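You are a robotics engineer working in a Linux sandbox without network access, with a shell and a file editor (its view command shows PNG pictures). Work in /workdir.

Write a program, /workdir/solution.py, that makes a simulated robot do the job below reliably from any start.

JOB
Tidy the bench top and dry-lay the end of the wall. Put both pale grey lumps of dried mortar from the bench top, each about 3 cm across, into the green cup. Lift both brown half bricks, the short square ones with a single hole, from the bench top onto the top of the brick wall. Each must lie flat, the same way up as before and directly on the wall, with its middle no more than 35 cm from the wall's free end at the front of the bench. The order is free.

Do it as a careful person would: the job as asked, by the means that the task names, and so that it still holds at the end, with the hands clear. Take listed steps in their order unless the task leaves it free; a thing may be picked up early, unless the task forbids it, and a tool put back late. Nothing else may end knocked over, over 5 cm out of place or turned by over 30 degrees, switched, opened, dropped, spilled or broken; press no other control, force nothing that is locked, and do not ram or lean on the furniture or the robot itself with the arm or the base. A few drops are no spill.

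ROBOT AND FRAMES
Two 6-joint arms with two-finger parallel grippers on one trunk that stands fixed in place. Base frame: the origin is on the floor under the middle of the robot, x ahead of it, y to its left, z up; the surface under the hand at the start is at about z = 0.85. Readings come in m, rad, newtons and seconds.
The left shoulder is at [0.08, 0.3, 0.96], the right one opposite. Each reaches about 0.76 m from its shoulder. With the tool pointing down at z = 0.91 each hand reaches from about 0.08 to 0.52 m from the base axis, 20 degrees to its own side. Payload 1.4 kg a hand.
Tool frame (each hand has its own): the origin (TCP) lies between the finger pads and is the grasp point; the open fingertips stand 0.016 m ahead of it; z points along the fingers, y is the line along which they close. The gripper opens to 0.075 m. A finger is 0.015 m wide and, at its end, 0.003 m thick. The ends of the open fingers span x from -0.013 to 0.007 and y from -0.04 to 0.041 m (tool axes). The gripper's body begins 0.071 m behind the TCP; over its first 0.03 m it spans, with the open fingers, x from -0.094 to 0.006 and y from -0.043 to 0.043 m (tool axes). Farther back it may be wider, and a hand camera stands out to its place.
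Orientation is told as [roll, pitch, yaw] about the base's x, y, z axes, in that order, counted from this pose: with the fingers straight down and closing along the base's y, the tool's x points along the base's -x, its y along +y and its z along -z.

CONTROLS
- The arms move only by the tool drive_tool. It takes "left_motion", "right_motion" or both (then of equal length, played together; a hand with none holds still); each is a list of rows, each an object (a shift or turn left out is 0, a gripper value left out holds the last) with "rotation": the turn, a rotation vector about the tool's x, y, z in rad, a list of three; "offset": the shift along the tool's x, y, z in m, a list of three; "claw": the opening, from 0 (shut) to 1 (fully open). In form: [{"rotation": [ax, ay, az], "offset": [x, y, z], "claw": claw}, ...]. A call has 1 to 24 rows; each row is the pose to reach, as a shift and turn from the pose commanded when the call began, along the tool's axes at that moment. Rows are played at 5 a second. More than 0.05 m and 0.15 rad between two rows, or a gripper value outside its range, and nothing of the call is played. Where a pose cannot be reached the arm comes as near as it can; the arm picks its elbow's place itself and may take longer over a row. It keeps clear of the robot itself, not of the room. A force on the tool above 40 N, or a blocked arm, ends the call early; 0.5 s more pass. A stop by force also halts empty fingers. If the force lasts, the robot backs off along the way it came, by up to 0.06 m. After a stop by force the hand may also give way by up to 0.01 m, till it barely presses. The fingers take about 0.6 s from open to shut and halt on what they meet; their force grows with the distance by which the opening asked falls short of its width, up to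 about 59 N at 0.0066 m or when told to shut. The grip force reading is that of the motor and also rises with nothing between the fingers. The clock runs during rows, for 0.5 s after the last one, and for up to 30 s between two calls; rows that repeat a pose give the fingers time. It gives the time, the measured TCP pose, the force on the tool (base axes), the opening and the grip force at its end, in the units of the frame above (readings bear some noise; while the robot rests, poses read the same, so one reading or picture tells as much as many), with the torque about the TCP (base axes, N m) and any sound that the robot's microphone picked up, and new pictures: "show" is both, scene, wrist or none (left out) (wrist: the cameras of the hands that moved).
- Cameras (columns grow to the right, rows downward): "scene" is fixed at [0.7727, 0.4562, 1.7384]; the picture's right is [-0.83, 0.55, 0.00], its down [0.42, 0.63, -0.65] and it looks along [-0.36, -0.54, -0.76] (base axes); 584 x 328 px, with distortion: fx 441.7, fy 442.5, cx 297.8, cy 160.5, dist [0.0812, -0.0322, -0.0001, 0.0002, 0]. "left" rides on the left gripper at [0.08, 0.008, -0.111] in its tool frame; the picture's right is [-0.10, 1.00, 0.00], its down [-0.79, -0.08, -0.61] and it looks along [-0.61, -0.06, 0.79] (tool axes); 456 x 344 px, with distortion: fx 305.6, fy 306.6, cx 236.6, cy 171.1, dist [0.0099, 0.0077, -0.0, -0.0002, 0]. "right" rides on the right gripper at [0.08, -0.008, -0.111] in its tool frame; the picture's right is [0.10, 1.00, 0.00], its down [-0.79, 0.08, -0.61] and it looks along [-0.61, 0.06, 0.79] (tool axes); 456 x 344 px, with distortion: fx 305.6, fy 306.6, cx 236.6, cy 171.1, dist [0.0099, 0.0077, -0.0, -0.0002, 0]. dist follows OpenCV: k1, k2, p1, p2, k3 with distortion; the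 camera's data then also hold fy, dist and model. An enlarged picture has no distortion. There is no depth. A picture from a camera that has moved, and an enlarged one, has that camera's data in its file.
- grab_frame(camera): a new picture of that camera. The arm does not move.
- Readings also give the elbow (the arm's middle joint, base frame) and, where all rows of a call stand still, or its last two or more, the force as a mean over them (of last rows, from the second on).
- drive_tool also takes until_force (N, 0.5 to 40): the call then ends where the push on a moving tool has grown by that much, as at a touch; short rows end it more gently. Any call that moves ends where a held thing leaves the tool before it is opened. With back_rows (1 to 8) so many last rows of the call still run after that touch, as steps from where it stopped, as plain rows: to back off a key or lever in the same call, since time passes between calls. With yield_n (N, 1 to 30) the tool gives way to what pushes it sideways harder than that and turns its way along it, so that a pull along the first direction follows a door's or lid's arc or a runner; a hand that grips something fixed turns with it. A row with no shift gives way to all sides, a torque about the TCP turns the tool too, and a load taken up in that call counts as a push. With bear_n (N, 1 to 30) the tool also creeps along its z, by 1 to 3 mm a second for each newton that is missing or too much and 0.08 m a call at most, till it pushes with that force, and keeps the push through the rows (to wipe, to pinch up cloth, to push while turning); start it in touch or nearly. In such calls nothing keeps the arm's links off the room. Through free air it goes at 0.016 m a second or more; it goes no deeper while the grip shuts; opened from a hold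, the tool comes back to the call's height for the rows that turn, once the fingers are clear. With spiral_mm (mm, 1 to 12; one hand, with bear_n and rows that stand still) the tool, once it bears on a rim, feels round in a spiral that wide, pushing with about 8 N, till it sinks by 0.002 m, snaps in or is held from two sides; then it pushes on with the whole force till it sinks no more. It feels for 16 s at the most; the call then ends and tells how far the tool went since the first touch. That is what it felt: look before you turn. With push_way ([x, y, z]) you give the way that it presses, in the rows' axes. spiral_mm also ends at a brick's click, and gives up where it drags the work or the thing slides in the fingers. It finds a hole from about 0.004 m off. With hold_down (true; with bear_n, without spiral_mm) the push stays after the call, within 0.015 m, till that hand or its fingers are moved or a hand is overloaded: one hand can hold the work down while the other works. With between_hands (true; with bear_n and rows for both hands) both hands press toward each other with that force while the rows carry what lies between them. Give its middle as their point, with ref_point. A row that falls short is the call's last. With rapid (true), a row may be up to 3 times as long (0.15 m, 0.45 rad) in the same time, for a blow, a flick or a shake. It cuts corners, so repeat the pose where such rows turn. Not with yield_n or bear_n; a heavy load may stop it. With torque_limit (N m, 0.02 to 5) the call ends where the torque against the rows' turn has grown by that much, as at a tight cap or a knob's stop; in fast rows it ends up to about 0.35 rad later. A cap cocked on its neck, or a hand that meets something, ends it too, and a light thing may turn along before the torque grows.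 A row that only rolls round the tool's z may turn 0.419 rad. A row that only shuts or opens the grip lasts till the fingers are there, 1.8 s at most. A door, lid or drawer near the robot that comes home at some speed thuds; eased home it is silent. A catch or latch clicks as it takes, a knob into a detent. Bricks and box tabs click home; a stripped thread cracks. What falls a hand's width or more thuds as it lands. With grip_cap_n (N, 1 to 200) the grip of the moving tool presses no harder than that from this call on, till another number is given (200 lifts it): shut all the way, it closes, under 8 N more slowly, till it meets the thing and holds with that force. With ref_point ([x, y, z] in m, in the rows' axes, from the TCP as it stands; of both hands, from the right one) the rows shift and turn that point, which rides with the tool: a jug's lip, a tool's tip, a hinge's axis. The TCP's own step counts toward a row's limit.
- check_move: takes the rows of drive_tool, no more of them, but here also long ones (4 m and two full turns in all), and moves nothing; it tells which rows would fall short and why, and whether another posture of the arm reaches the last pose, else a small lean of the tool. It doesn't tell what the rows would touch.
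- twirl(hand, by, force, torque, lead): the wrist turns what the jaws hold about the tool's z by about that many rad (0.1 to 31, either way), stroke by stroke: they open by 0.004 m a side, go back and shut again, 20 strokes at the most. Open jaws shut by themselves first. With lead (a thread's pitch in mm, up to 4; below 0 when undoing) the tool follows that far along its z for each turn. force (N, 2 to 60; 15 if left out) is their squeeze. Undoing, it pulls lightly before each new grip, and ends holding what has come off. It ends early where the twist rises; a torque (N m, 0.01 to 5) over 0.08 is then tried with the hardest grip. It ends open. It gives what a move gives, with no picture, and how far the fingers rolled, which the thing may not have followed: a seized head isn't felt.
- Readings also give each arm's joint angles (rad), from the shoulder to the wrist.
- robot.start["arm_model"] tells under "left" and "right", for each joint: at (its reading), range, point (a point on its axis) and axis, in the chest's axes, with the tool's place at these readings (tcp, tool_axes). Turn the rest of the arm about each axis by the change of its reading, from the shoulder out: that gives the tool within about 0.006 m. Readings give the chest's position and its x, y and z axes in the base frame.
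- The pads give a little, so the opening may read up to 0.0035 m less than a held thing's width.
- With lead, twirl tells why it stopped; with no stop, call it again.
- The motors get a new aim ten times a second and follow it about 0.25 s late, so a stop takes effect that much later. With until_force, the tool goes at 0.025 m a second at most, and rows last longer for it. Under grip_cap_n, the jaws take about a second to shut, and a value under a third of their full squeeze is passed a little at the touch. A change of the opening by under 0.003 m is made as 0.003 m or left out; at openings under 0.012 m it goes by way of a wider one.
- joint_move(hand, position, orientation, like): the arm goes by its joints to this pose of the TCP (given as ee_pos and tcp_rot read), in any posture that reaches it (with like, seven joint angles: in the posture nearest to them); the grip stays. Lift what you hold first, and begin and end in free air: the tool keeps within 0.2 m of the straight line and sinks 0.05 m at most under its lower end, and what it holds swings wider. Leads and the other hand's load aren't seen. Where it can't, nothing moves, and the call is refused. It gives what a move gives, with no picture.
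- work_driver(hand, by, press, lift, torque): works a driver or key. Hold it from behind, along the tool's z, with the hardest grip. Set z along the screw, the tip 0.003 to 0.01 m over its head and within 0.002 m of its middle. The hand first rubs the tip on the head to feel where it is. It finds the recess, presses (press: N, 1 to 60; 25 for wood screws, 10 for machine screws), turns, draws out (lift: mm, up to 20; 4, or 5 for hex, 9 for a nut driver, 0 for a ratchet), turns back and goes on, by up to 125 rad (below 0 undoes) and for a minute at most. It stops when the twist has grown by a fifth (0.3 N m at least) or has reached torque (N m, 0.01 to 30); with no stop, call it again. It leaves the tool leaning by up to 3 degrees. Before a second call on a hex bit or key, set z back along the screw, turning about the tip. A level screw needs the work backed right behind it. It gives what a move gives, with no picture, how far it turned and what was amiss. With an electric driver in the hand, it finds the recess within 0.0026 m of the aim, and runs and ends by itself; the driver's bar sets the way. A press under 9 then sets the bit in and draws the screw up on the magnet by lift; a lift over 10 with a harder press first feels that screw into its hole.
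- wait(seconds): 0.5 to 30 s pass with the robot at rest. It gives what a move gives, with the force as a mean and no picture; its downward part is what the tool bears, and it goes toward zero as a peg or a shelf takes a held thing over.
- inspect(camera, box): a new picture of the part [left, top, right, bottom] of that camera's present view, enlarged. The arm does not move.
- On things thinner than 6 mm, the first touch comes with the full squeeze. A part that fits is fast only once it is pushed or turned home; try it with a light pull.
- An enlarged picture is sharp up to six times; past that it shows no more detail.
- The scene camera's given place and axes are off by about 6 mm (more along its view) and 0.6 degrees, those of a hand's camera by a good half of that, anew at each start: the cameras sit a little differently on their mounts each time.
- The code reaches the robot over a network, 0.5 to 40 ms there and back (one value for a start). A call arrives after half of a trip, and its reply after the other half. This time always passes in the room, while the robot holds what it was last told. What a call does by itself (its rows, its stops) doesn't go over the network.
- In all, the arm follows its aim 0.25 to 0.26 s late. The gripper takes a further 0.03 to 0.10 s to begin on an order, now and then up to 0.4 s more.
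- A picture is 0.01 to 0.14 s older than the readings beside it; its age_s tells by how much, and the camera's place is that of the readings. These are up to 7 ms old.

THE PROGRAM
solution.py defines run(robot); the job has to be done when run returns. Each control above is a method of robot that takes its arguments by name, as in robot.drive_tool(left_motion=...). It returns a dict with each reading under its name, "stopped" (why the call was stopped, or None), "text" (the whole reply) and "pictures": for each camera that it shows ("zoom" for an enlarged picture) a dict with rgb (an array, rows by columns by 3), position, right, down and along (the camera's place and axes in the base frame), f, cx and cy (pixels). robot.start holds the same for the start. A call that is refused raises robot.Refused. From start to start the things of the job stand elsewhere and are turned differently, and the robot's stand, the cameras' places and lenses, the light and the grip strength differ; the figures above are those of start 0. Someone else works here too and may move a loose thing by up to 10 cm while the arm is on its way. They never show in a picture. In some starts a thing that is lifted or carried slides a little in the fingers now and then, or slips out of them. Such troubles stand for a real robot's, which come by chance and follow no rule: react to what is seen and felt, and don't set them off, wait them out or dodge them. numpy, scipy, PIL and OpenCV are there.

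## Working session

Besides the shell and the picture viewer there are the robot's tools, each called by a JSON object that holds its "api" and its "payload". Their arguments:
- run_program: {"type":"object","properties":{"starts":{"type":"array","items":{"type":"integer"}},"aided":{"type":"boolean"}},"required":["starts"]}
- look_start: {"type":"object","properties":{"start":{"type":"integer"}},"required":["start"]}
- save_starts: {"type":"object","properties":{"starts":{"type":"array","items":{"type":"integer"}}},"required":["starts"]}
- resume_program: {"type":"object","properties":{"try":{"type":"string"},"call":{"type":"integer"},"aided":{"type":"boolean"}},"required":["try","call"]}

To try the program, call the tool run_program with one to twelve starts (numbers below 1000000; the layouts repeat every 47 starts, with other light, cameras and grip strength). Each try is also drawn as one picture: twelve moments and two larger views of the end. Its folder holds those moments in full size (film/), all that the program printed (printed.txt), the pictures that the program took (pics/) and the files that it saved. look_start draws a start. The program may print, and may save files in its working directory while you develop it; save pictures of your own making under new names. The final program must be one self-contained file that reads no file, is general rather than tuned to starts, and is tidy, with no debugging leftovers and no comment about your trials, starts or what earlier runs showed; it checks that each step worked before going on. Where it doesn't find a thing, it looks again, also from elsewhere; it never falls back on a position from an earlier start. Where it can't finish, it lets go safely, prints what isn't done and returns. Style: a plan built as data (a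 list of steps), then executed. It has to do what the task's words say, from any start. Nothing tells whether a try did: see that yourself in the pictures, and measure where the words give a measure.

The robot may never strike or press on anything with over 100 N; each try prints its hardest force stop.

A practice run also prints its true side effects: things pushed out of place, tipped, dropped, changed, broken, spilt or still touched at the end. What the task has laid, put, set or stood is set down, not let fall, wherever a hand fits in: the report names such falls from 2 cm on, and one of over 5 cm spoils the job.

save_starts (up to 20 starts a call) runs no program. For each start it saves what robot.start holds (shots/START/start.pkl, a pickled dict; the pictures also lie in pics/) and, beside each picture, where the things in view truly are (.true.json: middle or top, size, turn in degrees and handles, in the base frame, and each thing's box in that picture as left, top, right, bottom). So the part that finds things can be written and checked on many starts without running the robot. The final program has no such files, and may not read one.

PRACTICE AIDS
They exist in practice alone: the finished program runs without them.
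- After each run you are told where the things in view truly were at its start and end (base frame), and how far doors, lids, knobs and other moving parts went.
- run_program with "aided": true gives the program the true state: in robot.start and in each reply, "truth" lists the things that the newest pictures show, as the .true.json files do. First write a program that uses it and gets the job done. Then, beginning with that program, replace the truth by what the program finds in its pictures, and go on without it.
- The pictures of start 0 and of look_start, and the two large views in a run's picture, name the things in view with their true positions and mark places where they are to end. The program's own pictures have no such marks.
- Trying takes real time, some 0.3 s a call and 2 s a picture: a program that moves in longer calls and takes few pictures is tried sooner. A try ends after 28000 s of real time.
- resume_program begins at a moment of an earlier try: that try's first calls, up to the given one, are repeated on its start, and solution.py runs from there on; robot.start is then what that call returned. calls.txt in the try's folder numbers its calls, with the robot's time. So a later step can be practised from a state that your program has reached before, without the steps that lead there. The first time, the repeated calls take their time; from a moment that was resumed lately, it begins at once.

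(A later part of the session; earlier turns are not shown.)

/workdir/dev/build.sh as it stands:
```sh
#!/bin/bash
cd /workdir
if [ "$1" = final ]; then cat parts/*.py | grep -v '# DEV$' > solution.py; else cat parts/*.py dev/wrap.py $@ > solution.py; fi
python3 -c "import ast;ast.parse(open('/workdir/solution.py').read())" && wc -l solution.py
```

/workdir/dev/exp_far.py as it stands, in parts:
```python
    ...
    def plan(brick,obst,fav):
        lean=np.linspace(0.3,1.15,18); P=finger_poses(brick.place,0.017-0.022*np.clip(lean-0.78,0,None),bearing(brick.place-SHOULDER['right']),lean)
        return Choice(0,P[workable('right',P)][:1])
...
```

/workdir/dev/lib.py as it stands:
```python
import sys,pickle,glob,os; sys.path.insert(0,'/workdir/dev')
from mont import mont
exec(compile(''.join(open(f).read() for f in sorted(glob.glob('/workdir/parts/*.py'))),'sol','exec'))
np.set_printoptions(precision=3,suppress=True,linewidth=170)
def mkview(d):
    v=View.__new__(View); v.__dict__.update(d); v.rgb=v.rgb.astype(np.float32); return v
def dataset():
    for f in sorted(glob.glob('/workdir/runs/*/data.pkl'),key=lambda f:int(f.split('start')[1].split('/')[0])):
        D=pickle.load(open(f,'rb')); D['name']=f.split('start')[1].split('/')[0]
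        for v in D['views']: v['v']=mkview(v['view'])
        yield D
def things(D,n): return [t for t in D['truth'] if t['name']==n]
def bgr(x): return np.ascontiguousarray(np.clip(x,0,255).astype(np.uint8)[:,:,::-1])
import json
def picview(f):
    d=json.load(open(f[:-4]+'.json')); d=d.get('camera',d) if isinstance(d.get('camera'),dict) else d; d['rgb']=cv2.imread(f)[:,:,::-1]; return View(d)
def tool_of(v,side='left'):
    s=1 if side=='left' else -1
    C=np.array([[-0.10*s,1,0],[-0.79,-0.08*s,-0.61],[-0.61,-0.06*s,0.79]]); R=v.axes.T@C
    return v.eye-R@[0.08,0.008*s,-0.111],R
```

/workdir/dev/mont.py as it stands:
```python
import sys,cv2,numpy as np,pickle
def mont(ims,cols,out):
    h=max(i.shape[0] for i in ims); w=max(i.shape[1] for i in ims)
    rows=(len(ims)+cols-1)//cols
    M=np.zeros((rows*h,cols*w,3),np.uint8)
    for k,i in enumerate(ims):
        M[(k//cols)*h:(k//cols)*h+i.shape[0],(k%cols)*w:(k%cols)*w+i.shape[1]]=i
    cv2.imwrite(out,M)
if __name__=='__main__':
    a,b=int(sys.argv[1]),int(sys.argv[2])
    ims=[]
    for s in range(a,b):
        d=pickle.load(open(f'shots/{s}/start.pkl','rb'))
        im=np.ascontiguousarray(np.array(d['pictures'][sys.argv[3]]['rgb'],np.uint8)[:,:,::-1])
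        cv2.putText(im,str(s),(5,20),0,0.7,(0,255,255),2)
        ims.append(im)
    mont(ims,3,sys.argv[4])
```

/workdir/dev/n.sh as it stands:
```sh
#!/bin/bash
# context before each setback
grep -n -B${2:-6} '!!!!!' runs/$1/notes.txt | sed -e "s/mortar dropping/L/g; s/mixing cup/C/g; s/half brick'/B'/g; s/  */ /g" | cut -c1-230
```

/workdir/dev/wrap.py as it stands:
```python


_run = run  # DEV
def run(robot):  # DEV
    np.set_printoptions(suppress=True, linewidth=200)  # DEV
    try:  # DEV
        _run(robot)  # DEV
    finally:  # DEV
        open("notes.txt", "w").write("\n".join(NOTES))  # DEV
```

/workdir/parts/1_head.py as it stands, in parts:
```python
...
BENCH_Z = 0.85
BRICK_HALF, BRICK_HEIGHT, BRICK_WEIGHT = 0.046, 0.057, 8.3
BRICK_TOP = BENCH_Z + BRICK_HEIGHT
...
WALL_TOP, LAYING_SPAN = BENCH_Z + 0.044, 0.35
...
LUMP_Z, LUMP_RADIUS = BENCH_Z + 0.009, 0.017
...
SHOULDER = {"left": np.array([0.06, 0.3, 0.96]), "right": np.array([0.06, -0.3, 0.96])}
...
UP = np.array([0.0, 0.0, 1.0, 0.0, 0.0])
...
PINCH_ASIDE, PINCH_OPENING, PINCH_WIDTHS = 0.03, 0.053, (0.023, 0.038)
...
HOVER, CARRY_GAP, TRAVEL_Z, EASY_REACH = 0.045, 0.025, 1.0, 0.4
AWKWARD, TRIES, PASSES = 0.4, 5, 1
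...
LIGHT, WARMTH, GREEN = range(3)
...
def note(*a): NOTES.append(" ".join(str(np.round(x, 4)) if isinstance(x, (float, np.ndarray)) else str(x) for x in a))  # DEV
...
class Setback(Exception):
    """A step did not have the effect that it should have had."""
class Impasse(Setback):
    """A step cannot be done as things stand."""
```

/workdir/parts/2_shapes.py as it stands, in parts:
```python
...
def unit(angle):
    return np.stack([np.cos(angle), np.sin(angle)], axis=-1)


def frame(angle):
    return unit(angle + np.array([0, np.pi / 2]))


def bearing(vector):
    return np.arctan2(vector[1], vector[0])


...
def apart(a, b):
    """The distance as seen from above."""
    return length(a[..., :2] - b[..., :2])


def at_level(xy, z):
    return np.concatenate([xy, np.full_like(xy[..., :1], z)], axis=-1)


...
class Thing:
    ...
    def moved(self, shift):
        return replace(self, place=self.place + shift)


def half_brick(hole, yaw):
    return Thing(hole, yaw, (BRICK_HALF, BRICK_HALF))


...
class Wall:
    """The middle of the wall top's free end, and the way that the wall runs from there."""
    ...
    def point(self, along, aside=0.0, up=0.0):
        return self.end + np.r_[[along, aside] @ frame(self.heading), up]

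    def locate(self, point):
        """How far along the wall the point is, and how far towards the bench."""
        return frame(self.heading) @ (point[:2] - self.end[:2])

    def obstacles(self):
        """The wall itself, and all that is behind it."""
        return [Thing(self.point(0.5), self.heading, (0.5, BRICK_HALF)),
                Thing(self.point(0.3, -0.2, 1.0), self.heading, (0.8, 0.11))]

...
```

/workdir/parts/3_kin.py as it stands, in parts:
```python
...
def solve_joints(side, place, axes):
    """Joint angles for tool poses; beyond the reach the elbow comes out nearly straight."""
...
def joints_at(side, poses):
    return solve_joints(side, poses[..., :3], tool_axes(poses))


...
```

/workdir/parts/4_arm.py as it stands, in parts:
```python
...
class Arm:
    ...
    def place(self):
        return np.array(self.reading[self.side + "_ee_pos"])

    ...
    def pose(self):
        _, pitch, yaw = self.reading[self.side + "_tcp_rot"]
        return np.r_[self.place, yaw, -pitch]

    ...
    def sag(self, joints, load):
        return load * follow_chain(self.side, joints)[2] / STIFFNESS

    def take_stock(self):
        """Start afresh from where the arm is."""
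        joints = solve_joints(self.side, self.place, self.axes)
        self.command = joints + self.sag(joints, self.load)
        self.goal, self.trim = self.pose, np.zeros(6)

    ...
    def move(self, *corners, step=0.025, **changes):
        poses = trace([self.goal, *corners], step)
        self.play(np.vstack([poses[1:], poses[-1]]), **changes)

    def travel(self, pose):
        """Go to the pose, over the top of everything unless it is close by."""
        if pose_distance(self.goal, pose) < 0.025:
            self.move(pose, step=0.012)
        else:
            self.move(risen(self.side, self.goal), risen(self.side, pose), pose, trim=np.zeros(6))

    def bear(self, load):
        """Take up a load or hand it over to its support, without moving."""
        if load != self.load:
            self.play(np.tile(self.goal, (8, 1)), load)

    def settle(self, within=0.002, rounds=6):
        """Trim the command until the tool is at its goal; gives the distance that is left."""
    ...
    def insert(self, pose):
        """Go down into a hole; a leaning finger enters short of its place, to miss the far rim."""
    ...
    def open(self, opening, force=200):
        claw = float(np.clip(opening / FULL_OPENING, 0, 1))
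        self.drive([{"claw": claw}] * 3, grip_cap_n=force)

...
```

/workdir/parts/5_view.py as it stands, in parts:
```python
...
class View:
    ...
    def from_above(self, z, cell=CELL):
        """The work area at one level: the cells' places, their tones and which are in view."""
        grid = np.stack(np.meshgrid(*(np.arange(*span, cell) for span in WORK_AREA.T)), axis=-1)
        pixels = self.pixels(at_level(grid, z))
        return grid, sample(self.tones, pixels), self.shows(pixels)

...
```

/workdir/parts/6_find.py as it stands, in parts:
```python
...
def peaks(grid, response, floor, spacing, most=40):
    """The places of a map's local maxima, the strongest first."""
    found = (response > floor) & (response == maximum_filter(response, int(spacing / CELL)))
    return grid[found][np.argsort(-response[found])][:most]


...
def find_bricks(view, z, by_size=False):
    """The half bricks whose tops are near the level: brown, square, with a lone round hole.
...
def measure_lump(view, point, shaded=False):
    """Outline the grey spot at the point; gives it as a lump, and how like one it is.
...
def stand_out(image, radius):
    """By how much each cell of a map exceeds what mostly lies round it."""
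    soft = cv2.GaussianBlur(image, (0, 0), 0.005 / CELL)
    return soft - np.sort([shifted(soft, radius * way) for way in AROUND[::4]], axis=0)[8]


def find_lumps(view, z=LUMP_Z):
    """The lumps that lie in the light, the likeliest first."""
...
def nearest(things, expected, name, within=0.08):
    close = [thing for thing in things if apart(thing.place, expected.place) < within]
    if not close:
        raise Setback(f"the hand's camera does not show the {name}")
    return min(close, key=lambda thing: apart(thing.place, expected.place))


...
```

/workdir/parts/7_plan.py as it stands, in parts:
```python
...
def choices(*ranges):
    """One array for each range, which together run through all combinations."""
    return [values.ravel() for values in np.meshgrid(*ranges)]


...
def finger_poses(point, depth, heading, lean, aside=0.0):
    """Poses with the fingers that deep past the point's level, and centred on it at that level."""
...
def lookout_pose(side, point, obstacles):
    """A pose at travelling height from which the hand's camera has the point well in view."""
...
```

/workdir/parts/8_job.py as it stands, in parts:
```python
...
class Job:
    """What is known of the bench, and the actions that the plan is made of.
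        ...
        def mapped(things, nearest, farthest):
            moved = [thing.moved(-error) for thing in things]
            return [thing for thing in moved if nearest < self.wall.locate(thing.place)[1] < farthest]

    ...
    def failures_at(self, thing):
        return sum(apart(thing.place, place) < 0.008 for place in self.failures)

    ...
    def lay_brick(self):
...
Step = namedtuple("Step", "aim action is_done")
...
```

```bash
cd /workdir && cat > dev/ed.py <<'E'
def ed(part, *pairs):
    import glob
    p=glob.glob(f'/workdir/parts/{part}_*')[0]; s=open(p).read()
    for a,b in zip(pairs[::2],pairs[1::2]):
        assert s.count(a)==1,(part,s.count(a),a)
        s=s.replace(a,b)
    open(p,'w').write(s)
E
cat > /tmp/e.py <<'E'
import sys; sys.path.insert(0,'/workdir/dev')
from ed import ed
ed(1,"0.062, 10, (0.009","0.062, 20, (0.009",
 "AWKWARD, TRIES, PASSES = 0.4, 5, 1","AWKWARD, TRIES, PASSES = 0.4, 7, 2",
 "WALL_TOP, LAYING_SPAN = BENCH_Z + 0.044, 0.35","WALL_TOP, LAYING_SPAN = BENCH_Z + 0.044, 0.35\nLAID_TOP = WALL_TOP + BRICK_HEIGHT")
ed(2,'''    def free_slots(self, obstacles):''','''    def is_under(self, point):
        return abs(self.locate(point)[1]) < 0.06

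    def free_slots(self, obstacles):''',
 "and abs(brick.place[2] - self.end[2] - BRICK_HEIGHT) < 0.025)","and abs(brick.place[2] - LAID_TOP) < 0.025)")
ed(4,'''        joints = solve_joints(self.side, self.place, self.axes)
        self.command = joints + self.sag(joints, self.load)
        self.goal, self.trim = self.pose, np.zeros(6)

    def drive(self, rows, **options):
''','''        joints = solve_joints(self.side, self.place, self.axes)
        self.command = joints + self.sag(joints, self.load)
        self.goal, self.trim = self.pose, joints - joints_at(self.side, self.pose)

    def drive(self, rows, **options):
''',
'''        if self.reading["stopped"]:
            reason = self.reading["stopped"]
            self.reading = self.robot.wait(seconds=1.0)
            if self.opening < 0.008:
                self.load, self.taken_at = 0.0, None
            self.take_stock()
            raise Setback(f"the {self.side} arm was stopped: {reason}")
        if self.taken_at is not None and self.opening < 0.008:
            self.load, self.taken_at = 0.0, None
            self.take_stock()
            raise Setback(f"the {self.side} hand has lost what it held")
''','''
    def check(self):
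        """Make sure that the last motion ran to its end, and that nothing has left the hand."""
        if self.reading["stopped"]:
            reason = self.reading["stopped"]
            self.reading = self.robot.wait(seconds=1.0)
            if self.opening < EMPTY_OPENING:
                self.load, self.taken_at = 0.0, None
            self.take_stock()
            raise Setback(reason)
        if self.taken_at is not None and self.opening < EMPTY_OPENING:
            self.taken_at = None
            self.bear(0.0)
            raise Setback(f"the {self.side} hand has lost what it held")
''',
'''            last = first + len(rows) - 1
            self.command, self.goal = commands[last], poses[last]
            self.load, self.trim = loads[last], trims[last]
            self.drive(rows)
''','''            self.drive(rows)
            last = first + len(rows) - 1
            self.command, self.goal = commands[last], poses[last]
            self.load, self.trim = loads[last], trims[last]
            self.check()
''',
'''        note("   ", self.side, len(rows), "goal", self.goal, "miss", ((self.pose - self.goal) * 1000).round(), "w", self.opening, "F", self.reading[self.side + "_wrist_force"], self.reading["stopped"] or "", self.reading.get("sound") or "")  # DEV
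''','''        self.nrows = len(rows)  # DEV
''',
'''has left the hand."""
''','''has left the hand."""
        note("   ", self.side, self.nrows, "goal", self.goal, "miss", ((self.pose - self.goal) * 1000).round(), "w", self.opening, "F", self.reading[self.side + "_wrist_force"], self.reading["stopped"] or "", self.reading.get("sound") or "")  # DEV
''',
'''        self.drive([{"claw": claw}] * 3, grip_cap_n=force)
''','''        self.drive([{"claw": claw}] * 3, grip_cap_n=force)
        self.check()
''',
'''        trim = self.trim
        for short in 0.006 * np.tan(pose[4]) + np.array([0.0, 0.006, -0.007]):
            entry = pose - np.r_[short * unit(pose[3]), 0, 0, 0]
            self.move(entry + 0.027 * UP, step=0.008, trim=trim)
            self.settle(0.002, rounds=4)
            self.move(entry + 0.002 * UP, pose, step=0.005)
''','''        trim, ahead = self.trim, np.r_[unit(pose[3]), 0, 0, 0]
        for seat in pose + np.outer([0.0, 0.007, -0.006], ahead):
            entry = seat - 0.006 * np.tan(pose[4]) * ahead
            self.move(entry + 0.027 * UP, step=0.008, trim=trim)
            self.settle(0.002, rounds=4)
            self.move(entry + 0.002 * UP, seat, step=0.005)
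''',
'''        for _ in range(8):
            before = self.place[2]
            self.move(self.goal - 0.006 * UP)
            if before - self.place[2] < 0.002 and self.place[2] - self.goal[2] > 0.006:
                return self.place[2] - pose[2]
''','''        heights = [np.inf, self.place[2]]
        for _ in range(9):
            self.move(self.goal - 0.0055 * UP)
            heights.append(self.place[2])
            if heights[-3] - heights[-1] < 0.0025 and heights[-1] - self.goal[2] > 0.01:
                return heights[-1] - pose[2]
''')
ed(1,"FULL_OPENING = 0.075","FULL_OPENING, EMPTY_OPENING = 0.075, 0.008")
ed(6,'''def find_lumps(view, z=LUMP_Z):''','''def find_lumps(view, z=LUMP_Z, enough=0.56):''',
 "if likeness > 0.56 and all(apart","if likeness > enough and all(apart",
'''    z = expected.place[2]
    lumps = find_lumps(view, z)
    if all(apart(lump.place, expected.place) > 0.03 for lump in lumps):
        grid, tones, seen = view.from_above(z)
        grey = stand_out(-tones[..., WARMTH], 0.022) * seen * (apart(grid, expected.place) < 0.03)
        for spot in at_level(peaks(grid, grey, 0.04, 0.04, most=1), z):
            lump, likeness = measure_lump(view, spot, shaded=True)
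            lumps += [lump] if likeness > 0.56 else []
    return nearest(lumps, expected, "lump")
''','''    z = expected.place[2]
    for enough in (0.56, 0.4):
        lumps = find_lumps(view, z, enough)
        if any(apart(lump.place, expected.place) < 0.03 for lump in lumps):
            return nearest(lumps, expected, "lump")
    grid, tones, seen = view.from_above(z)
    grey = stand_out(-tones[..., WARMTH], 0.022) * seen * (apart(grid, expected.place) < 0.03)
    for spot in at_level(peaks(grid, grey, 0.04, 0.04, most=1), z):
        lump, likeness = measure_lump(view, spot, shaded=True)
        lumps += [lump] if likeness > 0.56 else []
    return nearest(lumps, expected, "lump")
''',
"return Wall(fit.x[:3], fit.x[3]) if","return Wall(at_level(fit.x[:2], WALL_TOP), fit.x[3]) if")
ed(7,'''def lookout_pose(side, point, obstacles):
    """A pose at travelling height from which the hand's camera has the point well in view."""
    heading = bearing(point - SHOULDER[side])
    back, aside, lean = choices(np.linspace(0, 0.3, 31), (0, 0.03, 0.06), np.linspace(0.1, 0.7, 13))
    places = point[:2] + np.c_[-back, aside] @ frame(heading)
    poses = np.c_[at_level(places, TRAVEL_Z), np.full_like(lean, heading), lean]
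''','''def lookout_pose(side, point, obstacles, attempt=0):
    """A pose at travelling height with the point well in view; another at each attempt."""
    back, aside, turn, lean = choices(np.linspace(0, 0.3, 31), (0, 0.03, 0.06), (0, -0.35, 0.35),
                                      np.linspace(0.1, 0.7, 13))
    heading = bearing(point - SHOULDER[side]) + turn
    places = point[:2] - back[:, None] * unit(heading) + aside[:, None] * unit(heading + np.pi / 2)
    poses = np.c_[at_level(places, TRAVEL_Z), heading, lean]
''',
'''    return poses[good][np.argmin((back + aside + 0.1 * lean)[good])]''',
'''    costs = back + aside + 0.1 * lean + 0.3 * abs(turn - (0, -0.35, 0.35)[attempt % 3])
    return poses[good][costs[good].argmin()]''',
'''    gives = [finger_poses(slot.place, depth, slot.yaw, lean, PINCH_ASIDE)
''','''    level = brick.place[2] + (0 if wall.is_under(brick.place) else LAID_TOP - BRICK_TOP)
    gives = [finger_poses(at_level(slot.place[:2], level), depth, slot.yaw, lean, PINCH_ASIDE)
''')
ed(8,"find_bricks(view, WALL_TOP + BRICK_HEIGHT)","find_bricks(view, LAID_TOP)",
'''        return loose + self.laid + self.wall.obstacles()
''','''        return loose + [thing.moved(shift * UP[:3]) for thing in self.laid + self.wall.obstacles()]
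''',
'''        in_doubt = arm.taken_at is None and not self.failures_at(mapped)
        self.failures.append(mapped.place)
        arm.travel(lookout_pose(arm.side, mapped.place, [mapped] + self.obstacles(mapped)))
''','''        attempt = self.failures_at(mapped)
        in_doubt = arm.taken_at is None and attempt == 0
        self.failures.append(mapped.place)
        arm.travel(lookout_pose(arm.side, mapped.place, [mapped] + self.obstacles(mapped), attempt))
''',
"for tolerance in (0.05, 0.028, 0.028, 0.028, 0.028, 0.028):","for tolerance in [0.05] + 5 * [0.036]:",
'''    def lay_brick(self):
''','''    def lay_brick(self, hardest=np.inf):
''',
'''        arm.open(PINCH_OPENING)
        brick = self.carry_brick''','''        if plan(mapped, self.obstacles(mapped)).cost > hardest:
            raise Impasse("it lies awkwardly, and is left until the lumps are out of its way")
        arm.open(PINCH_OPENING)
        brick = self.carry_brick''',
'''        arm.travel(lookout_pose(arm.side, expected.place, [expected] + self.obstacles(expected)))
''','''        arm.travel(lookout_pose(arm.side, expected.place, [expected] + self.obstacles(expected),
                                self.failures_at(expected)))
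''',
"brick.place[2] - self.wall.end[2] - BRICK_HEIGHT, brick.yaw)","brick.place[2] - LAID_TOP, brick.yaw)",
'''            self.laid.append(brick)
''','''            self.laid.append(half_brick(at_level(brick.place[:2], LAID_TOP), brick.yaw))
            self.failures = []
''',
'''        arm.move(*route[2:-1], step=0.02)
        if apart''','''        climbs = np.diff(route[1:-1, 2]) > 0.001
        for leg in np.split(route[2:-1], 1 + np.flatnonzero(climbs[:-1] & ~climbs[1:])):
            arm.move(*leg, step=0.02, trim=np.zeros(6))
            if arm.place[2] < arm.goal[2] - 0.006:
                arm.settle(0.006, rounds=2)
        if apart''',
"return half_brick(hole, self.wall.heading)","return half_brick(at_level(hole[:2], LAID_TOP), self.wall.heading)",
'''        arm.move(arm.goal - 0.005 * UP)
''','',
'''    Step("lay the first half brick on the wall", Job.lay_brick, lambda job: len(job.laid) >= 1),
    Step("lay the second half brick on the wall", Job.lay_brick, lambda job: len(job.laid) >= 2),
''','''    Step("lay one half brick on the wall", LAY_IF_EASY, lambda job: len(job.laid) >= 1),
    Step("lay the other half brick on the wall", LAY_IF_EASY, lambda job: len(job.laid) >= 2),
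''',
'''    Step("put the first lump into the cup", Job.bin_lump, lambda job: job.lumps_in_cup >= 1),
    Step("put the second lump into the cup", Job.bin_lump, lambda job: job.lumps_in_cup >= 2),
''','''    Step("put one lump into the cup", Job.bin_lump, lambda job: job.lumps_in_cup >= 1),
    Step("put the other lump into the cup", Job.bin_lump, lambda job: job.lumps_in_cup >= 2),
    Step("lay one half brick on the wall", Job.lay_brick, lambda job: len(job.laid) >= 1),
    Step("lay the other half brick on the wall", Job.lay_brick, lambda job: len(job.laid) >= 2),
''',
'''PLAN = [''','''LAY_IF_EASY = partial(Job.lay_brick, hardest=0.5)
PLAN = [''',
"left = [step.aim for step in PLAN if not step.is_done(job)]","left = dict.fromkeys(step.aim for step in PLAN if not step.is_done(job))")
E
python3 /tmp/e.py && dev/build.sh && cat dev/p3.py
```

```text
1335 solution.py
exec(open('/workdir/dev/p1.py').read().split("if __name__")[0])
for s in range(30):
    W,B,L,C,K=world(s); t0=time.time(); laid=[]; out=f'{s:2}'
    d=lambda p:'NONE' if p.route is None else f"c{p.cost:.2f} h{np.degrees(p.route[0,3]):.0f} l{np.degrees(p.route[0,4]):.0f} s{W.locate(p.route[-1])[0]:.2f} up{p.route[:,2].max()-p.route[0,2]:.3f}"
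    for it in range(5):
        if not B: break
        ob=lambda b:[x for x in B+L+C+K+laid+W.obstacles() if x is not b]; plan=partial(plan_brick,W)
        b=min(B,key=lambda b:(plan(b,ob(b)).cost,b.place[0])); p=plan(b,ob(b))
        if p.cost>AWKWARD:
            g=plan_drag(W,b,ob(b)).route
            if g is not None and plan(b.moved((g[1]-g[0])[:3]),ob(b)).cost<=p.cost-0.1:
                B.remove(b); B.append(b.moved((g[1]-g[0])[:3]*0.85)); out+=f' | ({d(p)}) DRAG {(g[1]-g[0])[:2]}'; continue
        out+=' | '+d(p); B.remove(b)
        if p.route is not None: laid.append(min(W.free_slots(laid),key=lambda q:apart(q.place,p.route[-1])))
    print(out)
```

{"api": "run_program", "payload": {"starts": [26,1,13,0,2,4,6,10,11,12,14,15], "aided": true}}

```text
start 26: the program ran to its end; ended at 672 s after 422 calls; force stops 0; side effects: none; picture: runs/019_start26/film.png
truly, at the start (base frame, m): mortar dropping middle [0.471, 0.005, 0.86], turned -87.0 degrees; mixing cup middle [0.509, 0.228, 0.893], turned 177.0 degrees; mortar dropping middle [0.581, 0.128, 0.858], turned 118.0 degrees; half brick middle [0.593, -0.149, 0.878], turned 73.0 degrees; brick wall top top [0.65, -0.391, 0.894], turned -90.0 degrees; half brick middle [0.613, 0.022, 0.878], turned 175.0 degrees; mortared block middle [0.733, 0.335, 0.887], turned -88.0 degrees
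truly, at the end (base frame, m): mortar dropping middle [0.511, 0.225, 0.864], turned -71.0 degrees; mixing cup middle [0.51, 0.228, 0.893], turned 177.0 degrees; mortar dropping middle [0.48, 0.224, 0.862], turned 119.0 degrees; half brick middle [0.654, -0.396, 0.922], turned 1.0 degrees; half brick middle [0.56, -0.036, 0.878], turned 171.0 degrees
Could not yet lay one half brick on the wall: the hand's camera does not show the half brick
Could not yet lay the other half brick on the wall: there is no room or reach for the hand
Could not yet lay the other half brick on the wall: there is no room or reach for the hand
Could not yet lay the other half brick on the wall: there is no room or reach for the hand
Could not yet lay the other half brick on the wall: there is no room or reach for the hand
Could not yet lay the other half brick on the wall: no view shows any bricks that could be tried
Could not yet lay the other half brick on the wall: no view shows any bricks that could be tried
Could not yet lay the other half brick on the wall: no view shows any bricks that could be tried
Could not yet lay the other half brick on the wall: no view shows any bricks that could be tried
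Not done: lay the other half brick on the wall

start 1: the program ran to its end; ended at 608 s after 389 calls; force stops 0; side effects: none; picture: runs/019_start1/film.png
truly, at the start (base frame, m): mortar dropping middle [0.332, 0.078, 0.86], turned 121.0 degrees; mixing cup middle [0.42, 0.222, 0.893], turned 170.0 degrees; mortar dropping middle [0.444, 0.038, 0.858], turned 65.0 degrees; half brick middle [0.46, -0.254, 0.878], turned -74.0 degrees; brick wall top top [0.5, -0.441, 0.894], turned -90.0 degrees; half brick middle [0.421, -0.085, 0.878], turned -90.0 degrees; mortared block middle [0.625, 0.285, 0.887], turned -88.0 degrees; face brick middle [0.625, 0.54, 0.878], turned -94.0 degrees; concrete block middle [0.625, 0.03, 0.878], turned -87.0 degrees; brick trowel middle [0.836, 0.066, 0.883], turned -22.0 degrees
truly, at the end (base frame, m): mortar dropping middle [0.42, 0.223, 0.864], turned 157.0 degrees; mixing cup middle [0.427, 0.223, 0.893], turned 160.0 degrees; mortar dropping middle [0.448, 0.237, 0.862], turned -86.0 degrees; half brick middle [0.497, -0.441, 0.922], turned -87.0 degrees; half brick middle [0.421, -0.085, 0.878], turned -90.0 degrees
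Could not yet lay the other half brick on the wall: there is no room or reach for the hand
Could not yet lay the other half brick on the wall: there is no room or reach for the hand
Could not yet lay the other half brick on the wall: there is no room or reach for the hand
Could not yet lay the other half brick on the wall: there is no room or reach for the hand
Could not yet lay the other half brick on the wall: no view shows any bricks that could be tried
Could not yet lay the other half brick on the wall: no view shows any bricks that could be tried
Could not yet lay the other half brick on the wall: no view shows any bricks that could be tried
Could not yet lay the other half brick on the wall: no view shows any bricks that could be tried
Not done: lay the other half brick on the wall

start 13: the program ran to its end; ended at 394 s after 288 calls; force stops 0; side effects: none; picture: runs/019_start13/film.png
truly, at the start (base frame, m): mortar dropping middle [0.515, -0.053, 0.86], turned 156.0 degrees; mixing cup middle [0.563, 0.242, 0.893], turned 36.0 degrees; mortar dropping middle [0.59, 0.078, 0.858], turned 47.0 degrees; half brick middle [0.598, -0.189, 0.878], turned -158.0 degrees; brick wall top top [0.65, -0.391, 0.894], turned -90.0 degrees; half brick middle [0.6, -0.03, 0.878], turned -90.0 degrees; mortared block middle [0.715, 0.335, 0.887], turned -88.0 degrees; concrete block middle [0.715, 0.08, 0.878], turned -87.0 degrees; face brick middle [0.715, 0.59, 0.878], turned -94.0 degrees
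truly, at the end (base frame, m): mortar dropping middle [0.563, 0.215, 0.863], turned 174.0 degrees; mixing cup middle [0.563, 0.242, 0.893], turned 36.0 degrees; mortar dropping middle [0.566, 0.245, 0.862], turned 50.0 degrees; half brick middle [0.645, -0.385, 0.922], turned -177.0 degrees; half brick middle [0.518, -0.39, 0.922], turned -87.0 degrees
Could not yet lay the other half brick on the wall: the finger did not go into the hole
Could not yet put the other lump into the cup: stopped in row 3 (left hand): the held thing left the tool; the commanded pose is now the measured one
The job is done.

start 0: the program ran to its end; ended at 904 s after 567 calls; force stops 0; side effects: none; picture: runs/019_start0/film.png
truly, at the start (base frame, m): mortar dropping middle [0.504, -0.114, 0.86], turned -133.0 degrees; mixing cup middle [0.512, 0.122, 0.893], turned -149.0 degrees; mortar dropping middle [0.452, 0.011, 0.858], turned -155.0 degrees; half brick middle [0.557, -0.311, 0.878], turned -81.0 degrees; brick wall top top [0.5, -0.491, 0.894], turned -90.0 degrees; half brick middle [0.596, -0.13, 0.878], turned -90.0 degrees; mortared block middle [0.711, 0.235, 0.887], turned -88.0 degrees; face brick middle [0.711, 0.49, 0.878], turned -94.0 degrees; concrete block middle [0.711, -0.02, 0.878], turned -87.0 degrees
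truly, at the end (base frame, m): mortar dropping middle [0.495, 0.148, 0.868], turned -141.0 degrees; mixing cup middle [0.512, 0.122, 0.893], turned -148.0 degrees; mortar dropping middle [0.513, 0.124, 0.862], turned 148.0 degrees; half brick middle [0.557, -0.311, 0.878], turned -81.0 degrees; brick wall top top [0.5, -0.491, 0.894], turned -90.0 degrees; half brick middle [0.596, -0.13, 0.878], turned -90.0 degrees
Could not yet lay one half brick on the wall: there is no room or reach for the hand
Could not yet lay one half brick on the wall: there is no room or reach for the hand
Could not yet lay one half brick on the wall: there is no room or reach for the hand
Could not yet lay one half brick on the wall: there is no room or reach for the hand
Could not yet lay one half brick on the wall: there is no room or reach for the hand
Could not yet lay one half brick on the wall: there is no room or reach for the hand
Could not yet lay one half brick on the wall: there is no room or reach for the hand
Could not yet lay the other half brick on the wall: there is no room or reach for the hand
Could not yet lay the other half brick on the wall: no view shows any bricks that could be tried
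Could not yet lay one half brick on the wall: no view shows any bricks that could be tried
Could not yet lay the other half brick on the wall: no view shows any bricks that could be tried
Could not yet lay one half brick on the wall: no view shows any bricks that could be tried
Could not yet lay the other half brick on the wall: no view shows any bricks that could be tried
Could not yet lay one half brick on the wall: no view shows any bricks that could be tried
Could not yet lay the other half brick on the wall: no view shows any bricks that could be tried
Not done: lay one half brick on the wall; lay the other half brick on the wall

start 2: the program ran to its end; ended at 824 s after 535 calls; force stops 0; side effects: none; picture: runs/019_start2/film.png
truly, at the start (base frame, m): mortar dropping middle [0.524, 0.039, 0.86], turned -80.0 degrees; mixing cup middle [0.482, 0.157, 0.893], turned -88.0 degrees; mortar dropping middle [0.582, 0.0, 0.858], turned 176.0 degrees; half brick middle [0.596, -0.319, 0.878], turned -52.0 degrees; brick wall top top [0.55, -0.491, 0.894], turned -90.0 degrees; half brick middle [0.575, -0.126, 0.878], turned 4.0 degrees; mortared block middle [0.77, 0.235, 0.887], turned -88.0 degrees
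truly, at the end (base frame, m): mixing cup middle [0.578, 0.172, 0.893], turned -85.0 degrees; half brick middle [0.541, -0.489, 0.922], turned -87.0 degrees; half brick middle [0.575, -0.126, 0.878], turned 4.0 degrees
Could not yet lay the other half brick on the wall: there is no room or reach for the hand
Could not yet lay the other half brick on the wall: there is no room or reach for the hand
Could not yet lay the other half brick on the wall: it lies awkwardly, and is left until the lumps are out of its way
Could not yet put one lump into the cup: the hand's camera does not show the cup
Could not yet lay the other half brick on the wall: the hand cannot get a view of it
Could not yet lay the other half brick on the wall: the hand cannot get a view of it
Could not yet lay the other half brick on the wall: there is no room or reach for the hand
Could not yet lay the other half brick on the wall: the hand cannot get a view of it
Could not yet lay the other half brick on the wall: there is no room or reach for the hand
Could not yet lay the other half brick on the wall: the hand cannot get a view of it
Could not yet lay the other half brick on the wall: no view shows any bricks that could be tried
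Could not yet lay the other half brick on the wall: no view shows any bricks that could be tried
Could not yet lay the other half brick on the wall: no view shows any bricks that could be tried
Not done: lay the other half brick on the wall

start 4: the program ran to its end; ended at 993 s after 636 calls; force stops 0; side effects: none; picture: runs/019_start4/film.png
truly, at the start (base frame, m): mortar dropping middle [0.409, 0.042, 0.86], turned 170.0 degrees; mixing cup middle [0.434, 0.283, 0.893], turned 98.0 degrees; mortar dropping middle [0.517, 0.149, 0.858], turned 36.0 degrees; half brick middle [0.591, -0.261, 0.878], turned 177.0 degrees; brick wall top top [0.55, -0.441, 0.894], turned -90.0 degrees; half brick middle [0.417, -0.124, 0.878], turned -32.0 degrees; mortared block middle [0.61, 0.285, 0.887], turned -88.0 degrees; face brick middle [0.61, 0.54, 0.878], turned -94.0 degrees; concrete block middle [0.61, 0.03, 0.878], turned -87.0 degrees; jointing iron middle [0.72, 0.607, 0.864], turned 88.0 degrees; brick trowel middle [0.821, 0.066, 0.883], turned -22.0 degrees
truly, at the end (base frame, m): mixing cup middle [0.434, 0.283, 0.893], turned 98.0 degrees; half brick middle [0.591, -0.261, 0.878], turned 177.0 degrees; brick wall top top [0.55, -0.441, 0.894], turned -90.0 degrees; half brick middle [0.458, -0.072, 0.878], turned -27.0 degrees
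Could not yet lay one half brick on the wall: there is no room or reach for the hand
Could not yet lay one half brick on the wall: it is no longer where it was mapped
Could not yet lay one half brick on the wall: there is no room or reach for the hand
Could not yet lay one half brick on the wall: there is no room or reach for the hand
Could not yet lay one half brick on the wall: there is no room or reach for the hand
Could not yet lay one half brick on the wall: there is no room or reach for the hand
Could not yet lay one half brick on the wall: there is no room or reach for the hand
Could not yet lay the other half brick on the wall: there is no room or reach for the hand
Could not yet lay the other half brick on the wall: there is no room or reach for the hand
Could not yet lay the other half brick on the wall: no view shows any bricks that could be tried
Could not yet put the other lump into the cup: the fingers closed to 0 mm, which is no proper hold
Could not yet lay one half brick on the wall: no view shows any bricks that could be tried
Could not yet lay the other half brick on the wall: no view shows any bricks that could be tried
Could not yet lay one half brick on the wall: no view shows any bricks that could be tried
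Could not yet lay the other half brick on the wall: no view shows any bricks that could be tried
Could not yet lay one half brick on the wall: no view shows any bricks that could be tried
Could not yet lay the other half brick on the wall: no view shows any bricks that could be tried
Not done: lay one half brick on the wall; lay the other half brick on the wall

start 6: the program ran to its end; ended at 253 s after 178 calls; force stops 0; side effects: none; picture: runs/019_start6/film.png
truly, at the start (base frame, m): mortar dropping middle [0.388, 0.053, 0.86], turned -36.0 degrees; mixing cup middle [0.437, 0.265, 0.893], turned 113.0 degrees; mortar dropping middle [0.439, 0.074, 0.858], turned -111.0 degrees; half brick middle [0.604, -0.245, 0.878], turned 131.0 degrees; brick wall top top [0.55, -0.441, 0.894], turned -90.0 degrees; half brick middle [0.411, -0.086, 0.878], turned 52.0 degrees; mortared block middle [0.608, 0.285, 0.887], turned -88.0 degrees; face brick middle [0.608, 0.54, 0.878], turned -94.0 degrees; concrete block middle [0.608, 0.03, 0.878], turned -87.0 degrees; jointing iron middle [0.718, 0.607, 0.864], turned 88.0 degrees; brick trowel middle [0.819, 0.066, 0.883], turned -22.0 degrees
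truly, at the end (base frame, m): mortar dropping middle [0.468, 0.296, 0.865], turned -160.0 degrees; mixing cup middle [0.496, 0.294, 0.893], turned 110.0 degrees; mortar dropping middle [0.498, 0.294, 0.862], turned -177.0 degrees; half brick middle [0.535, -0.426, 0.922], turned 86.0 degrees; half brick middle [0.417, -0.427, 0.922], turned -4.0 degrees
The job is done.

start 10: the program ran to its end; ended at 985 s after 624 calls; force stops 0; side effects: none; picture: runs/019_start10/film.png
truly, at the start (base frame, m): mortar dropping middle [0.412, -0.026, 0.86], turned 149.0 degrees; mixing cup middle [0.424, 0.192, 0.893], turned 2.0 degrees; mortar dropping middle [0.46, -0.032, 0.858], turned -91.0 degrees; half brick middle [0.433, -0.297, 0.878], turned 5.0 degrees; brick wall top top [0.5, -0.491, 0.894], turned -90.0 degrees; half brick middle [0.44, -0.14, 0.878], turned 4.0 degrees; mortared block middle [0.665, 0.197, 0.887], turned -88.0 degrees; concrete block middle [0.665, -0.058, 0.878], turned -87.0 degrees
truly, at the end (base frame, m): mixing cup middle [0.424, 0.192, 0.893], turned 3.0 degrees; mortar dropping middle [0.417, 0.196, 0.879], turned -31.0 degrees; half brick middle [0.433, -0.297, 0.878], turned 5.0 degrees; brick wall top top [0.5, -0.491, 0.894], turned -90.0 degrees; half brick middle [0.44, -0.14, 0.878], turned 4.0 degrees
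Could not yet lay one half brick on the wall: there is no room or reach for the hand
Could not yet lay one half brick on the wall: there is no room or reach for the hand
Could not yet lay one half brick on the wall: there is no room or reach for the hand
Could not yet lay one half brick on the wall: there is no room or reach for the hand
Could not yet lay one half brick on the wall: it lies awkwardly, and is left until the lumps are out of its way
Could not yet lay the other half brick on the wall: there is no room or reach for the hand
Could not yet lay the other half brick on the wall: there is no room or reach for the hand
Could not yet lay the other half brick on the wall: there is no room or reach for the hand
Could not yet lay the other half brick on the wall: there is no room or reach for the hand
Could not yet lay the other half brick on the wall: no view shows any bricks that could be tried
Could not yet lay one half brick on the wall: no view shows any bricks that could be tried
Could not yet lay the other half brick on the wall: no view shows any bricks that could be tried
Could not yet lay one half brick on the wall: no view shows any bricks that could be tried
Could not yet lay the other half brick on the wall: no view shows any bricks that could be tried
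Could not yet lay one half brick on the wall: the hand cannot get a view of it
Could not yet lay one half brick on the wall: no view shows any bricks that could be tried
Could not yet lay the other half brick on the wall: the hand cannot get a view of it
Could not yet lay the other half brick on the wall: no view shows any bricks that could be tried
Not done: lay one half brick on the wall; lay the other half brick on the wall

start 11: the program ran to its end; ended at 226 s after 150 calls; force stops 0; side effects: none; picture: runs/019_start11/film.png
truly, at the start (base frame, m): mortar dropping middle [0.386, 0.073, 0.86], turned -103.0 degrees; mixing cup middle [0.443, 0.272, 0.893], turned 52.0 degrees; mortar dropping middle [0.418, 0.133, 0.858], turned 128.0 degrees; half brick middle [0.566, -0.274, 0.878], turned -159.0 degrees; brick wall top top [0.55, -0.441, 0.894], turned -90.0 degrees; half brick middle [0.496, 0.006, 0.878], turned 170.0 degrees; mortared block middle [0.614, 0.285, 0.887], turned -88.0 degrees; face brick middle [0.614, 0.54, 0.878], turned -94.0 degrees; jointing iron middle [0.724, 0.607, 0.864], turned 88.0 degrees; concrete block middle [0.614, 0.03, 0.878], turned -87.0 degrees
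truly, at the end (base frame, m): mortar dropping middle [0.438, 0.275, 0.864], turned -32.0 degrees; mixing cup middle [0.443, 0.272, 0.893], turned 52.0 degrees; half brick middle [0.539, -0.428, 0.922], turned -179.0 degrees; half brick middle [0.419, -0.429, 0.922], turned 90.0 degrees
The job is done.

start 12: the program ran to its end; ended at 1002 s after 643 calls; force stops 0; side effects: none; picture: runs/019_start12/film.png
truly, at the start (base frame, m): mortar dropping middle [0.434, -0.104, 0.86], turned -129.0 degrees; mixing cup middle [0.414, 0.105, 0.893], turned -177.0 degrees; mortar dropping middle [0.553, 0.006, 0.858], turned 2.0 degrees; half brick middle [0.525, -0.239, 0.878], turned 107.0 degrees; brick wall top top [0.55, -0.441, 0.894], turned -90.0 degrees; half brick middle [0.575, -0.091, 0.878], turned 106.0 degrees; mortared block middle [0.715, 0.246, 0.887], turned -88.0 degrees; face brick middle [0.715, 0.501, 0.878], turned -94.0 degrees; concrete block middle [0.715, -0.009, 0.878], turned -87.0 degrees
truly, at the end (base frame, m): mixing cup middle [0.414, 0.105, 0.893], turned -177.0 degrees; mortar dropping middle [0.42, 0.1, 0.862], turned -30.0 degrees; half brick middle [0.617, -0.204, 0.878], turned 108.0 degrees; brick wall top top [0.55, -0.441, 0.894], turned -90.0 degrees; half brick middle [0.575, -0.091, 0.878], turned 106.0 degrees
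Could not yet lay one half brick on the wall: the hand's camera does not show the half brick
Could not yet lay one half brick on the wall: there is no room or reach for the hand
Could not yet lay one half brick on the wall: there is no room or reach for the hand
Could not yet lay one half brick on the wall: there is no room or reach for the hand
Could not yet lay one half brick on the wall: there is no room or reach for the hand
Could not yet lay one half brick on the wall: there is no room or reach for the hand
Could not yet lay one half brick on the wall: there is no room or reach for the hand
Could not yet lay the other half brick on the wall: there is no room or reach for the hand
Could not yet lay the other half brick on the wall: there is no room or reach for the hand
Could not yet lay the other half brick on the wall: no view shows any bricks that could be tried
Could not yet put the other lump into the cup: the fingers closed to 0 mm, which is no proper hold
Could not yet put the other lump into the cup: stopped in row 3 (left hand): the held thing left the tool; the commanded pose is now the measured one
Could not yet lay one half brick on the wall: no view shows any bricks that could be tried
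Could not yet lay the other half brick on the wall: no view shows any bricks that could be tried
Could not yet lay one half brick on the wall: no view shows any bricks that could be tried
Could not yet lay the other half brick on the wall: no view shows any bricks that could be tried
Could not yet lay one half brick on the wall: no view shows any bricks that could be tried
Could not yet lay the other half brick on the wall: no view shows any bricks that could be tried
Not done: lay one half brick on the wall; lay the other half brick on the wall

start 14: the program ran to its end; ended at 903 s after 566 calls; force stops 0; side effects: none; picture: runs/019_start14/film.png
truly, at the start (base frame, m): mortar dropping middle [0.379, 0.116, 0.86], turned -99.0 degrees; mixing cup middle [0.555, 0.288, 0.893], turned 79.0 degrees; mortar dropping middle [0.456, 0.028, 0.858], turned -141.0 degrees; half brick middle [0.466, -0.231, 0.878], turned -173.0 degrees; brick wall top top [0.5, -0.441, 0.894], turned -90.0 degrees; half brick middle [0.521, -0.083, 0.878], turned -7.0 degrees; mortared block middle [0.709, 0.285, 0.887], turned -88.0 degrees; face brick middle [0.709, 0.54, 0.878], turned -94.0 degrees; concrete block middle [0.709, 0.03, 0.878], turned -87.0 degrees
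truly, at the end (base frame, m): mortar dropping middle [0.566, 0.293, 0.864], turned -33.0 degrees; mixing cup middle [0.557, 0.288, 0.893], turned 81.0 degrees; mortar dropping middle [0.55, 0.263, 0.86], turned -24.0 degrees; half brick middle [0.466, -0.231, 0.878], turned -173.0 degrees; brick wall top top [0.5, -0.441, 0.894], turned -90.0 degrees; half brick middle [0.521, -0.083, 0.878], turned -7.0 degrees
truly, parts that move: emergency stop slides from 0 (shut) to 8 (open) mm: 0 at the start, 0 to 0 on the way, 0 at the end; agitator switch turns from -40 (shut) to 40 (open) degrees: -40 at the start, -40 to -40 on the way, -40 at the end
Could not yet lay one half brick on the wall: there is no room or reach for the hand
Could not yet lay one half brick on the wall: there is no room or reach for the hand
Could not yet lay one half brick on the wall: there is no room or reach for the hand
Could not yet lay one half brick on the wall: there is no room or reach for the hand
Could not yet lay one half brick on the wall: there is no room or reach for the hand
Could not yet lay one half brick on the wall: there is no room or reach for the hand
Could not yet lay one half brick on the wall: there is no room or reach for the hand
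Could not yet lay the other half brick on the wall: there is no room or reach for the hand
Could not yet lay the other half brick on the wall: no view shows any bricks that could be tried
Could not yet lay one half brick on the wall: no view shows any bricks that could be tried
Could not yet lay the other half brick on the wall: no view shows any bricks that could be tried
Could not yet lay one half brick on the wall: no view shows any bricks that could be tried
Could not yet lay the other half brick on the wall: no view shows any bricks that could be tried
Could not yet lay one half brick on the wall: no view shows any bricks that could be tried
Could not yet lay the other half brick on the wall: no view shows any bricks that could be tried
Not done: lay one half brick on the wall; lay the other half brick on the wall

start 15: the program ran to its end; ended at 584 s after 405 calls; force stops 0; side effects: none; picture: runs/019_start15/film.png
truly, at the start (base frame, m): mortar dropping middle [0.445, 0.097, 0.86], turned -145.0 degrees; mixing cup middle [0.61, 0.204, 0.893], turned 54.0 degrees; mortar dropping middle [0.596, 0.032, 0.858], turned 75.0 degrees; half brick middle [0.528, -0.251, 0.878], turned 93.0 degrees; brick wall top top [0.55, -0.441, 0.894], turned -90.0 degrees; half brick middle [0.6, -0.111, 0.878], turned -108.0 degrees; mortared block middle [0.781, 0.285, 0.887], turned -88.0 degrees
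truly, at the end (base frame, m): mixing cup middle [0.611, 0.204, 0.893], turned 54.0 degrees; mortar dropping middle [0.578, 0.152, 0.858], turned 137.0 degrees; half brick middle [0.548, -0.443, 0.922], turned 89.0 degrees; half brick middle [0.423, -0.445, 0.922], turned -90.0 degrees
truly, parts that move: emergency stop slides from 0 (shut) to 8 (open) mm: 0 at the start, 0 to 0 on the way, 0 at the end; agitator switch turns from -40 (shut) to 40 (open) degrees: -40 at the start, -40 to -40 on the way, -40 at the end
Could not yet put the other lump into the cup: stopped in row 6 (left hand): the held thing left the tool; the commanded pose is now the measured one
Could not yet put the other lump into the cup: the hand's camera does not show the lump
Could not yet put the other lump into the cup: the hand's camera does not show the lump
Could not yet put the other lump into the cup: the hand's camera does not show the lump
Could not yet put the other lump into the cup: the hand's camera does not show the lump
Could not yet put the other lump into the cup: no view shows any lumps that could be tried
Could not yet put the other lump into the cup: no view shows any lumps that could be tried
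Not done: put the other lump into the cup
```

```bash
cd /workdir && cat > /tmp/t.py <<'E'
import sys; sys.path.insert(0,'/workdir/dev')
from lib import *
W=Wall(np.array([.31,-.49,WALL_TOP]),0.)
for dz in (-0.002,0,0.002): print(dz,len(W.free_slots([t.moved(np.array([0,0,dz])) for t in W.obstacles()])))
E
python3 /tmp/t.py; dev/n.sh 019_start15 4 | sed -n 1,24p | cut -c1-200; dev/n.sh 019_start2 3 | grep -B3 'get a view' | head -4 | cut -c1-400; grep -m3 '^survey' runs/019_start2/notes.txt | tail -1;  grep '^survey' runs/019_start2/notes.txt | tail -1; ls runs/019_start15/pics | grep left.png | tr '\n' ' '
```

```text
-0.002 3
0 3
0.002 0
155-close 0.0 [0.5875 0.0273 0.8649] [0.5962 0.0255 0.8649] [-1.7774 -1.1365 0. ]
156- left 3 goal [ 0.5929 0.0291 0.8525 -0.0644 0.7 ] miss [ 4. -6. 19. 17. 35.] w 0.0229 F [-3.3, 2.8, 0.2] 
157- left 8 goal [ 0.592 0.0258 0.917 -0.0644 0.7 ] miss [-2. -1. 8. 1. 9.] w 0.0229 F [-4.8, 3.6, -1.8] 
158- left 13 goal [ 0.56 0.2144 1. -0.1696 0.5 ] miss [ 3. -132. -2. 78. 148.] w 0.0 F [0.2, 1.4, 0.3] stopped in row 6 (left hand): the held thing left the tool; the commanded pose is now the measure
159:!!!!! stopped in row 6 (left hand): the held thing left the tool; the commanded pose is now the measured one
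--
180- left 2 goal [0.577 0.1454 0.8631 0.8162 0.7 ] miss [ -1. 2. 4. -13. -2.] w 0.0614 F [3.5, -2.9, 4.2] 
181- left 2 goal [0.577 0.1454 0.8576 0.8162 0.7 ] miss [ -1. 2. 9. -11. 3.] w 0.0614 F [5.7, -5.8, 6.7] 
182- left 2 goal [0.577 0.1454 0.8521 0.8162 0.7 ] miss [ -1. 1. 15. -15. 12.] w 0.0614 F [4.8, -4.7, 7.3] 
183-look [('L', [0.629, 0.201, 0.864]), ('C', [0.61, 0.204, 0.893]), ('L', [0.578, 0.152, 0.858]), ('B', [0.548, -0.443, 0.922]), ('B', [0.423, -0.445, 0.922])]
184:!!!!! the hand's camera does not show the lump
--
220- left 2 goal [0.5631 0.132 0.8639 0.816 0.7 ] miss [ 1. -0. 4. 1. -0.] w 0.0614 F [4.4, -2.9, 1.7] 
221- left 2 goal [0.5631 0.132 0.8584 0.816 0.7 ] miss [ 1. 0. 9. 2. -0.] w 0.0614 F [5.8, -4.0, 3.2] 
222- left 2 goal [0.5631 0.132 0.8529 0.816 0.7 ] miss [ 1. 1. 14. 3. 12.] w 0.0614 F [5.0, -3.9, 4.0] 
223-look [('L', [0.629, 0.201, 0.864]), ('C', [0.611, 0.204, 0.893]), ('L', [0.578, 0.152, 0.858]), ('B', [0.548, -0.443, 0.922]), ('B', [0.423, -0.445, 0.922])]
224:!!!!! the hand's camera does not show the lump
--
276- left 2 goal [0.5777 0.1464 0.8631 0.8185 0.7 ] miss [-0. -0. 6. 9. 3.] w 0.0618 F [7.7, -4.5, 2.4] 
277- left 2 goal [0.5777 0.1464 0.8576 0.8185 0.7 ] miss [-0. -0. 10. 11. 7.] w 0.0614 F [7.3, -6.2, 3.7] 
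278- left 2 goal [0.5777 0.1464 0.8521 0.8185 0.7 ] miss [-0. -0. 15. 13. 9.] w 0.0614 F [6.1, -6.2, 4.9] 
279-look [('L', [0.629, 0.201, 0.864]), ('C', [0.611, 0.204, 0.893]), ('L', [0.578, 0.152, 0.858]), ('B', [0.548, -0.443, 0.922]), ('B', [0.423, -0.445, 0.922])]
280:!!!!! the hand's camera does not show the lump
--
250- left 17 goal [0.17 0.47 1. 1. 0.2 ] miss [ 8. 0. -10. 16. 53.] w 0.0745 F [0.7, -0.5, 0.6] 
251-survey {'bricks': [[0.568, -0.124, 0.907], [0.758, 0.401, 0.907]], 'lumps': [], 'cups': [[0.568, 0.177, 0.935]], 'blocks': [[0.767, -0.018, 0.907], [0.77, 0.038, 0.907], [0.796, 0.08, 0.925]]}
252- right 3 goal [ 0.24 -0.28 1. 0.1 0.2 ] miss [ 0. 0. 1. 0. -3.] w 0.0526 F [2.9, -0.5, 1.7] 
253:!!!!! the hand cannot get a view of it
survey {'bricks': [[0.568, -0.124, 0.907]], 'lumps': [[0.576, 0.002, 0.859], [0.516, 0.042, 0.859]], 'cups': [[0.471, 0.162, 0.935]], 'blocks': []}
survey {'bricks': [[0.568, -0.124, 0.907], [0.759, 0.402, 0.907]], 'lumps': [], 'cups': [[0.568, 0.177, 0.935]], 'blocks': [[0.767, -0.018, 0.907], [0.77, 0.038, 0.907], [0.796, 0.08, 0.925], [0.764, -0.089, 0.907]]}
000_left.png 110_left.png 114_left.png 119_left.png 124_left.png 127_left.png 149_left.png 161_left.png 164_left.png 168_left.png 173_left.png 177_left.png 185_left.png 203_left.png 207_left.png 210_left.png 216_left.png 229_left.png 234_left.png 236_left.png 242_left.png 251_left.png 257_left.png 276_left.png 287_left.png 299_left.png 305_left.png 308_left.png 311_left.png 317_left.png 335_left.png 346_left.png 358_left.png 364_left.png 368_left.png 385_left.png 396_left.png 408_left.png 426_left.png 436_left.png 448_left.png 
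```

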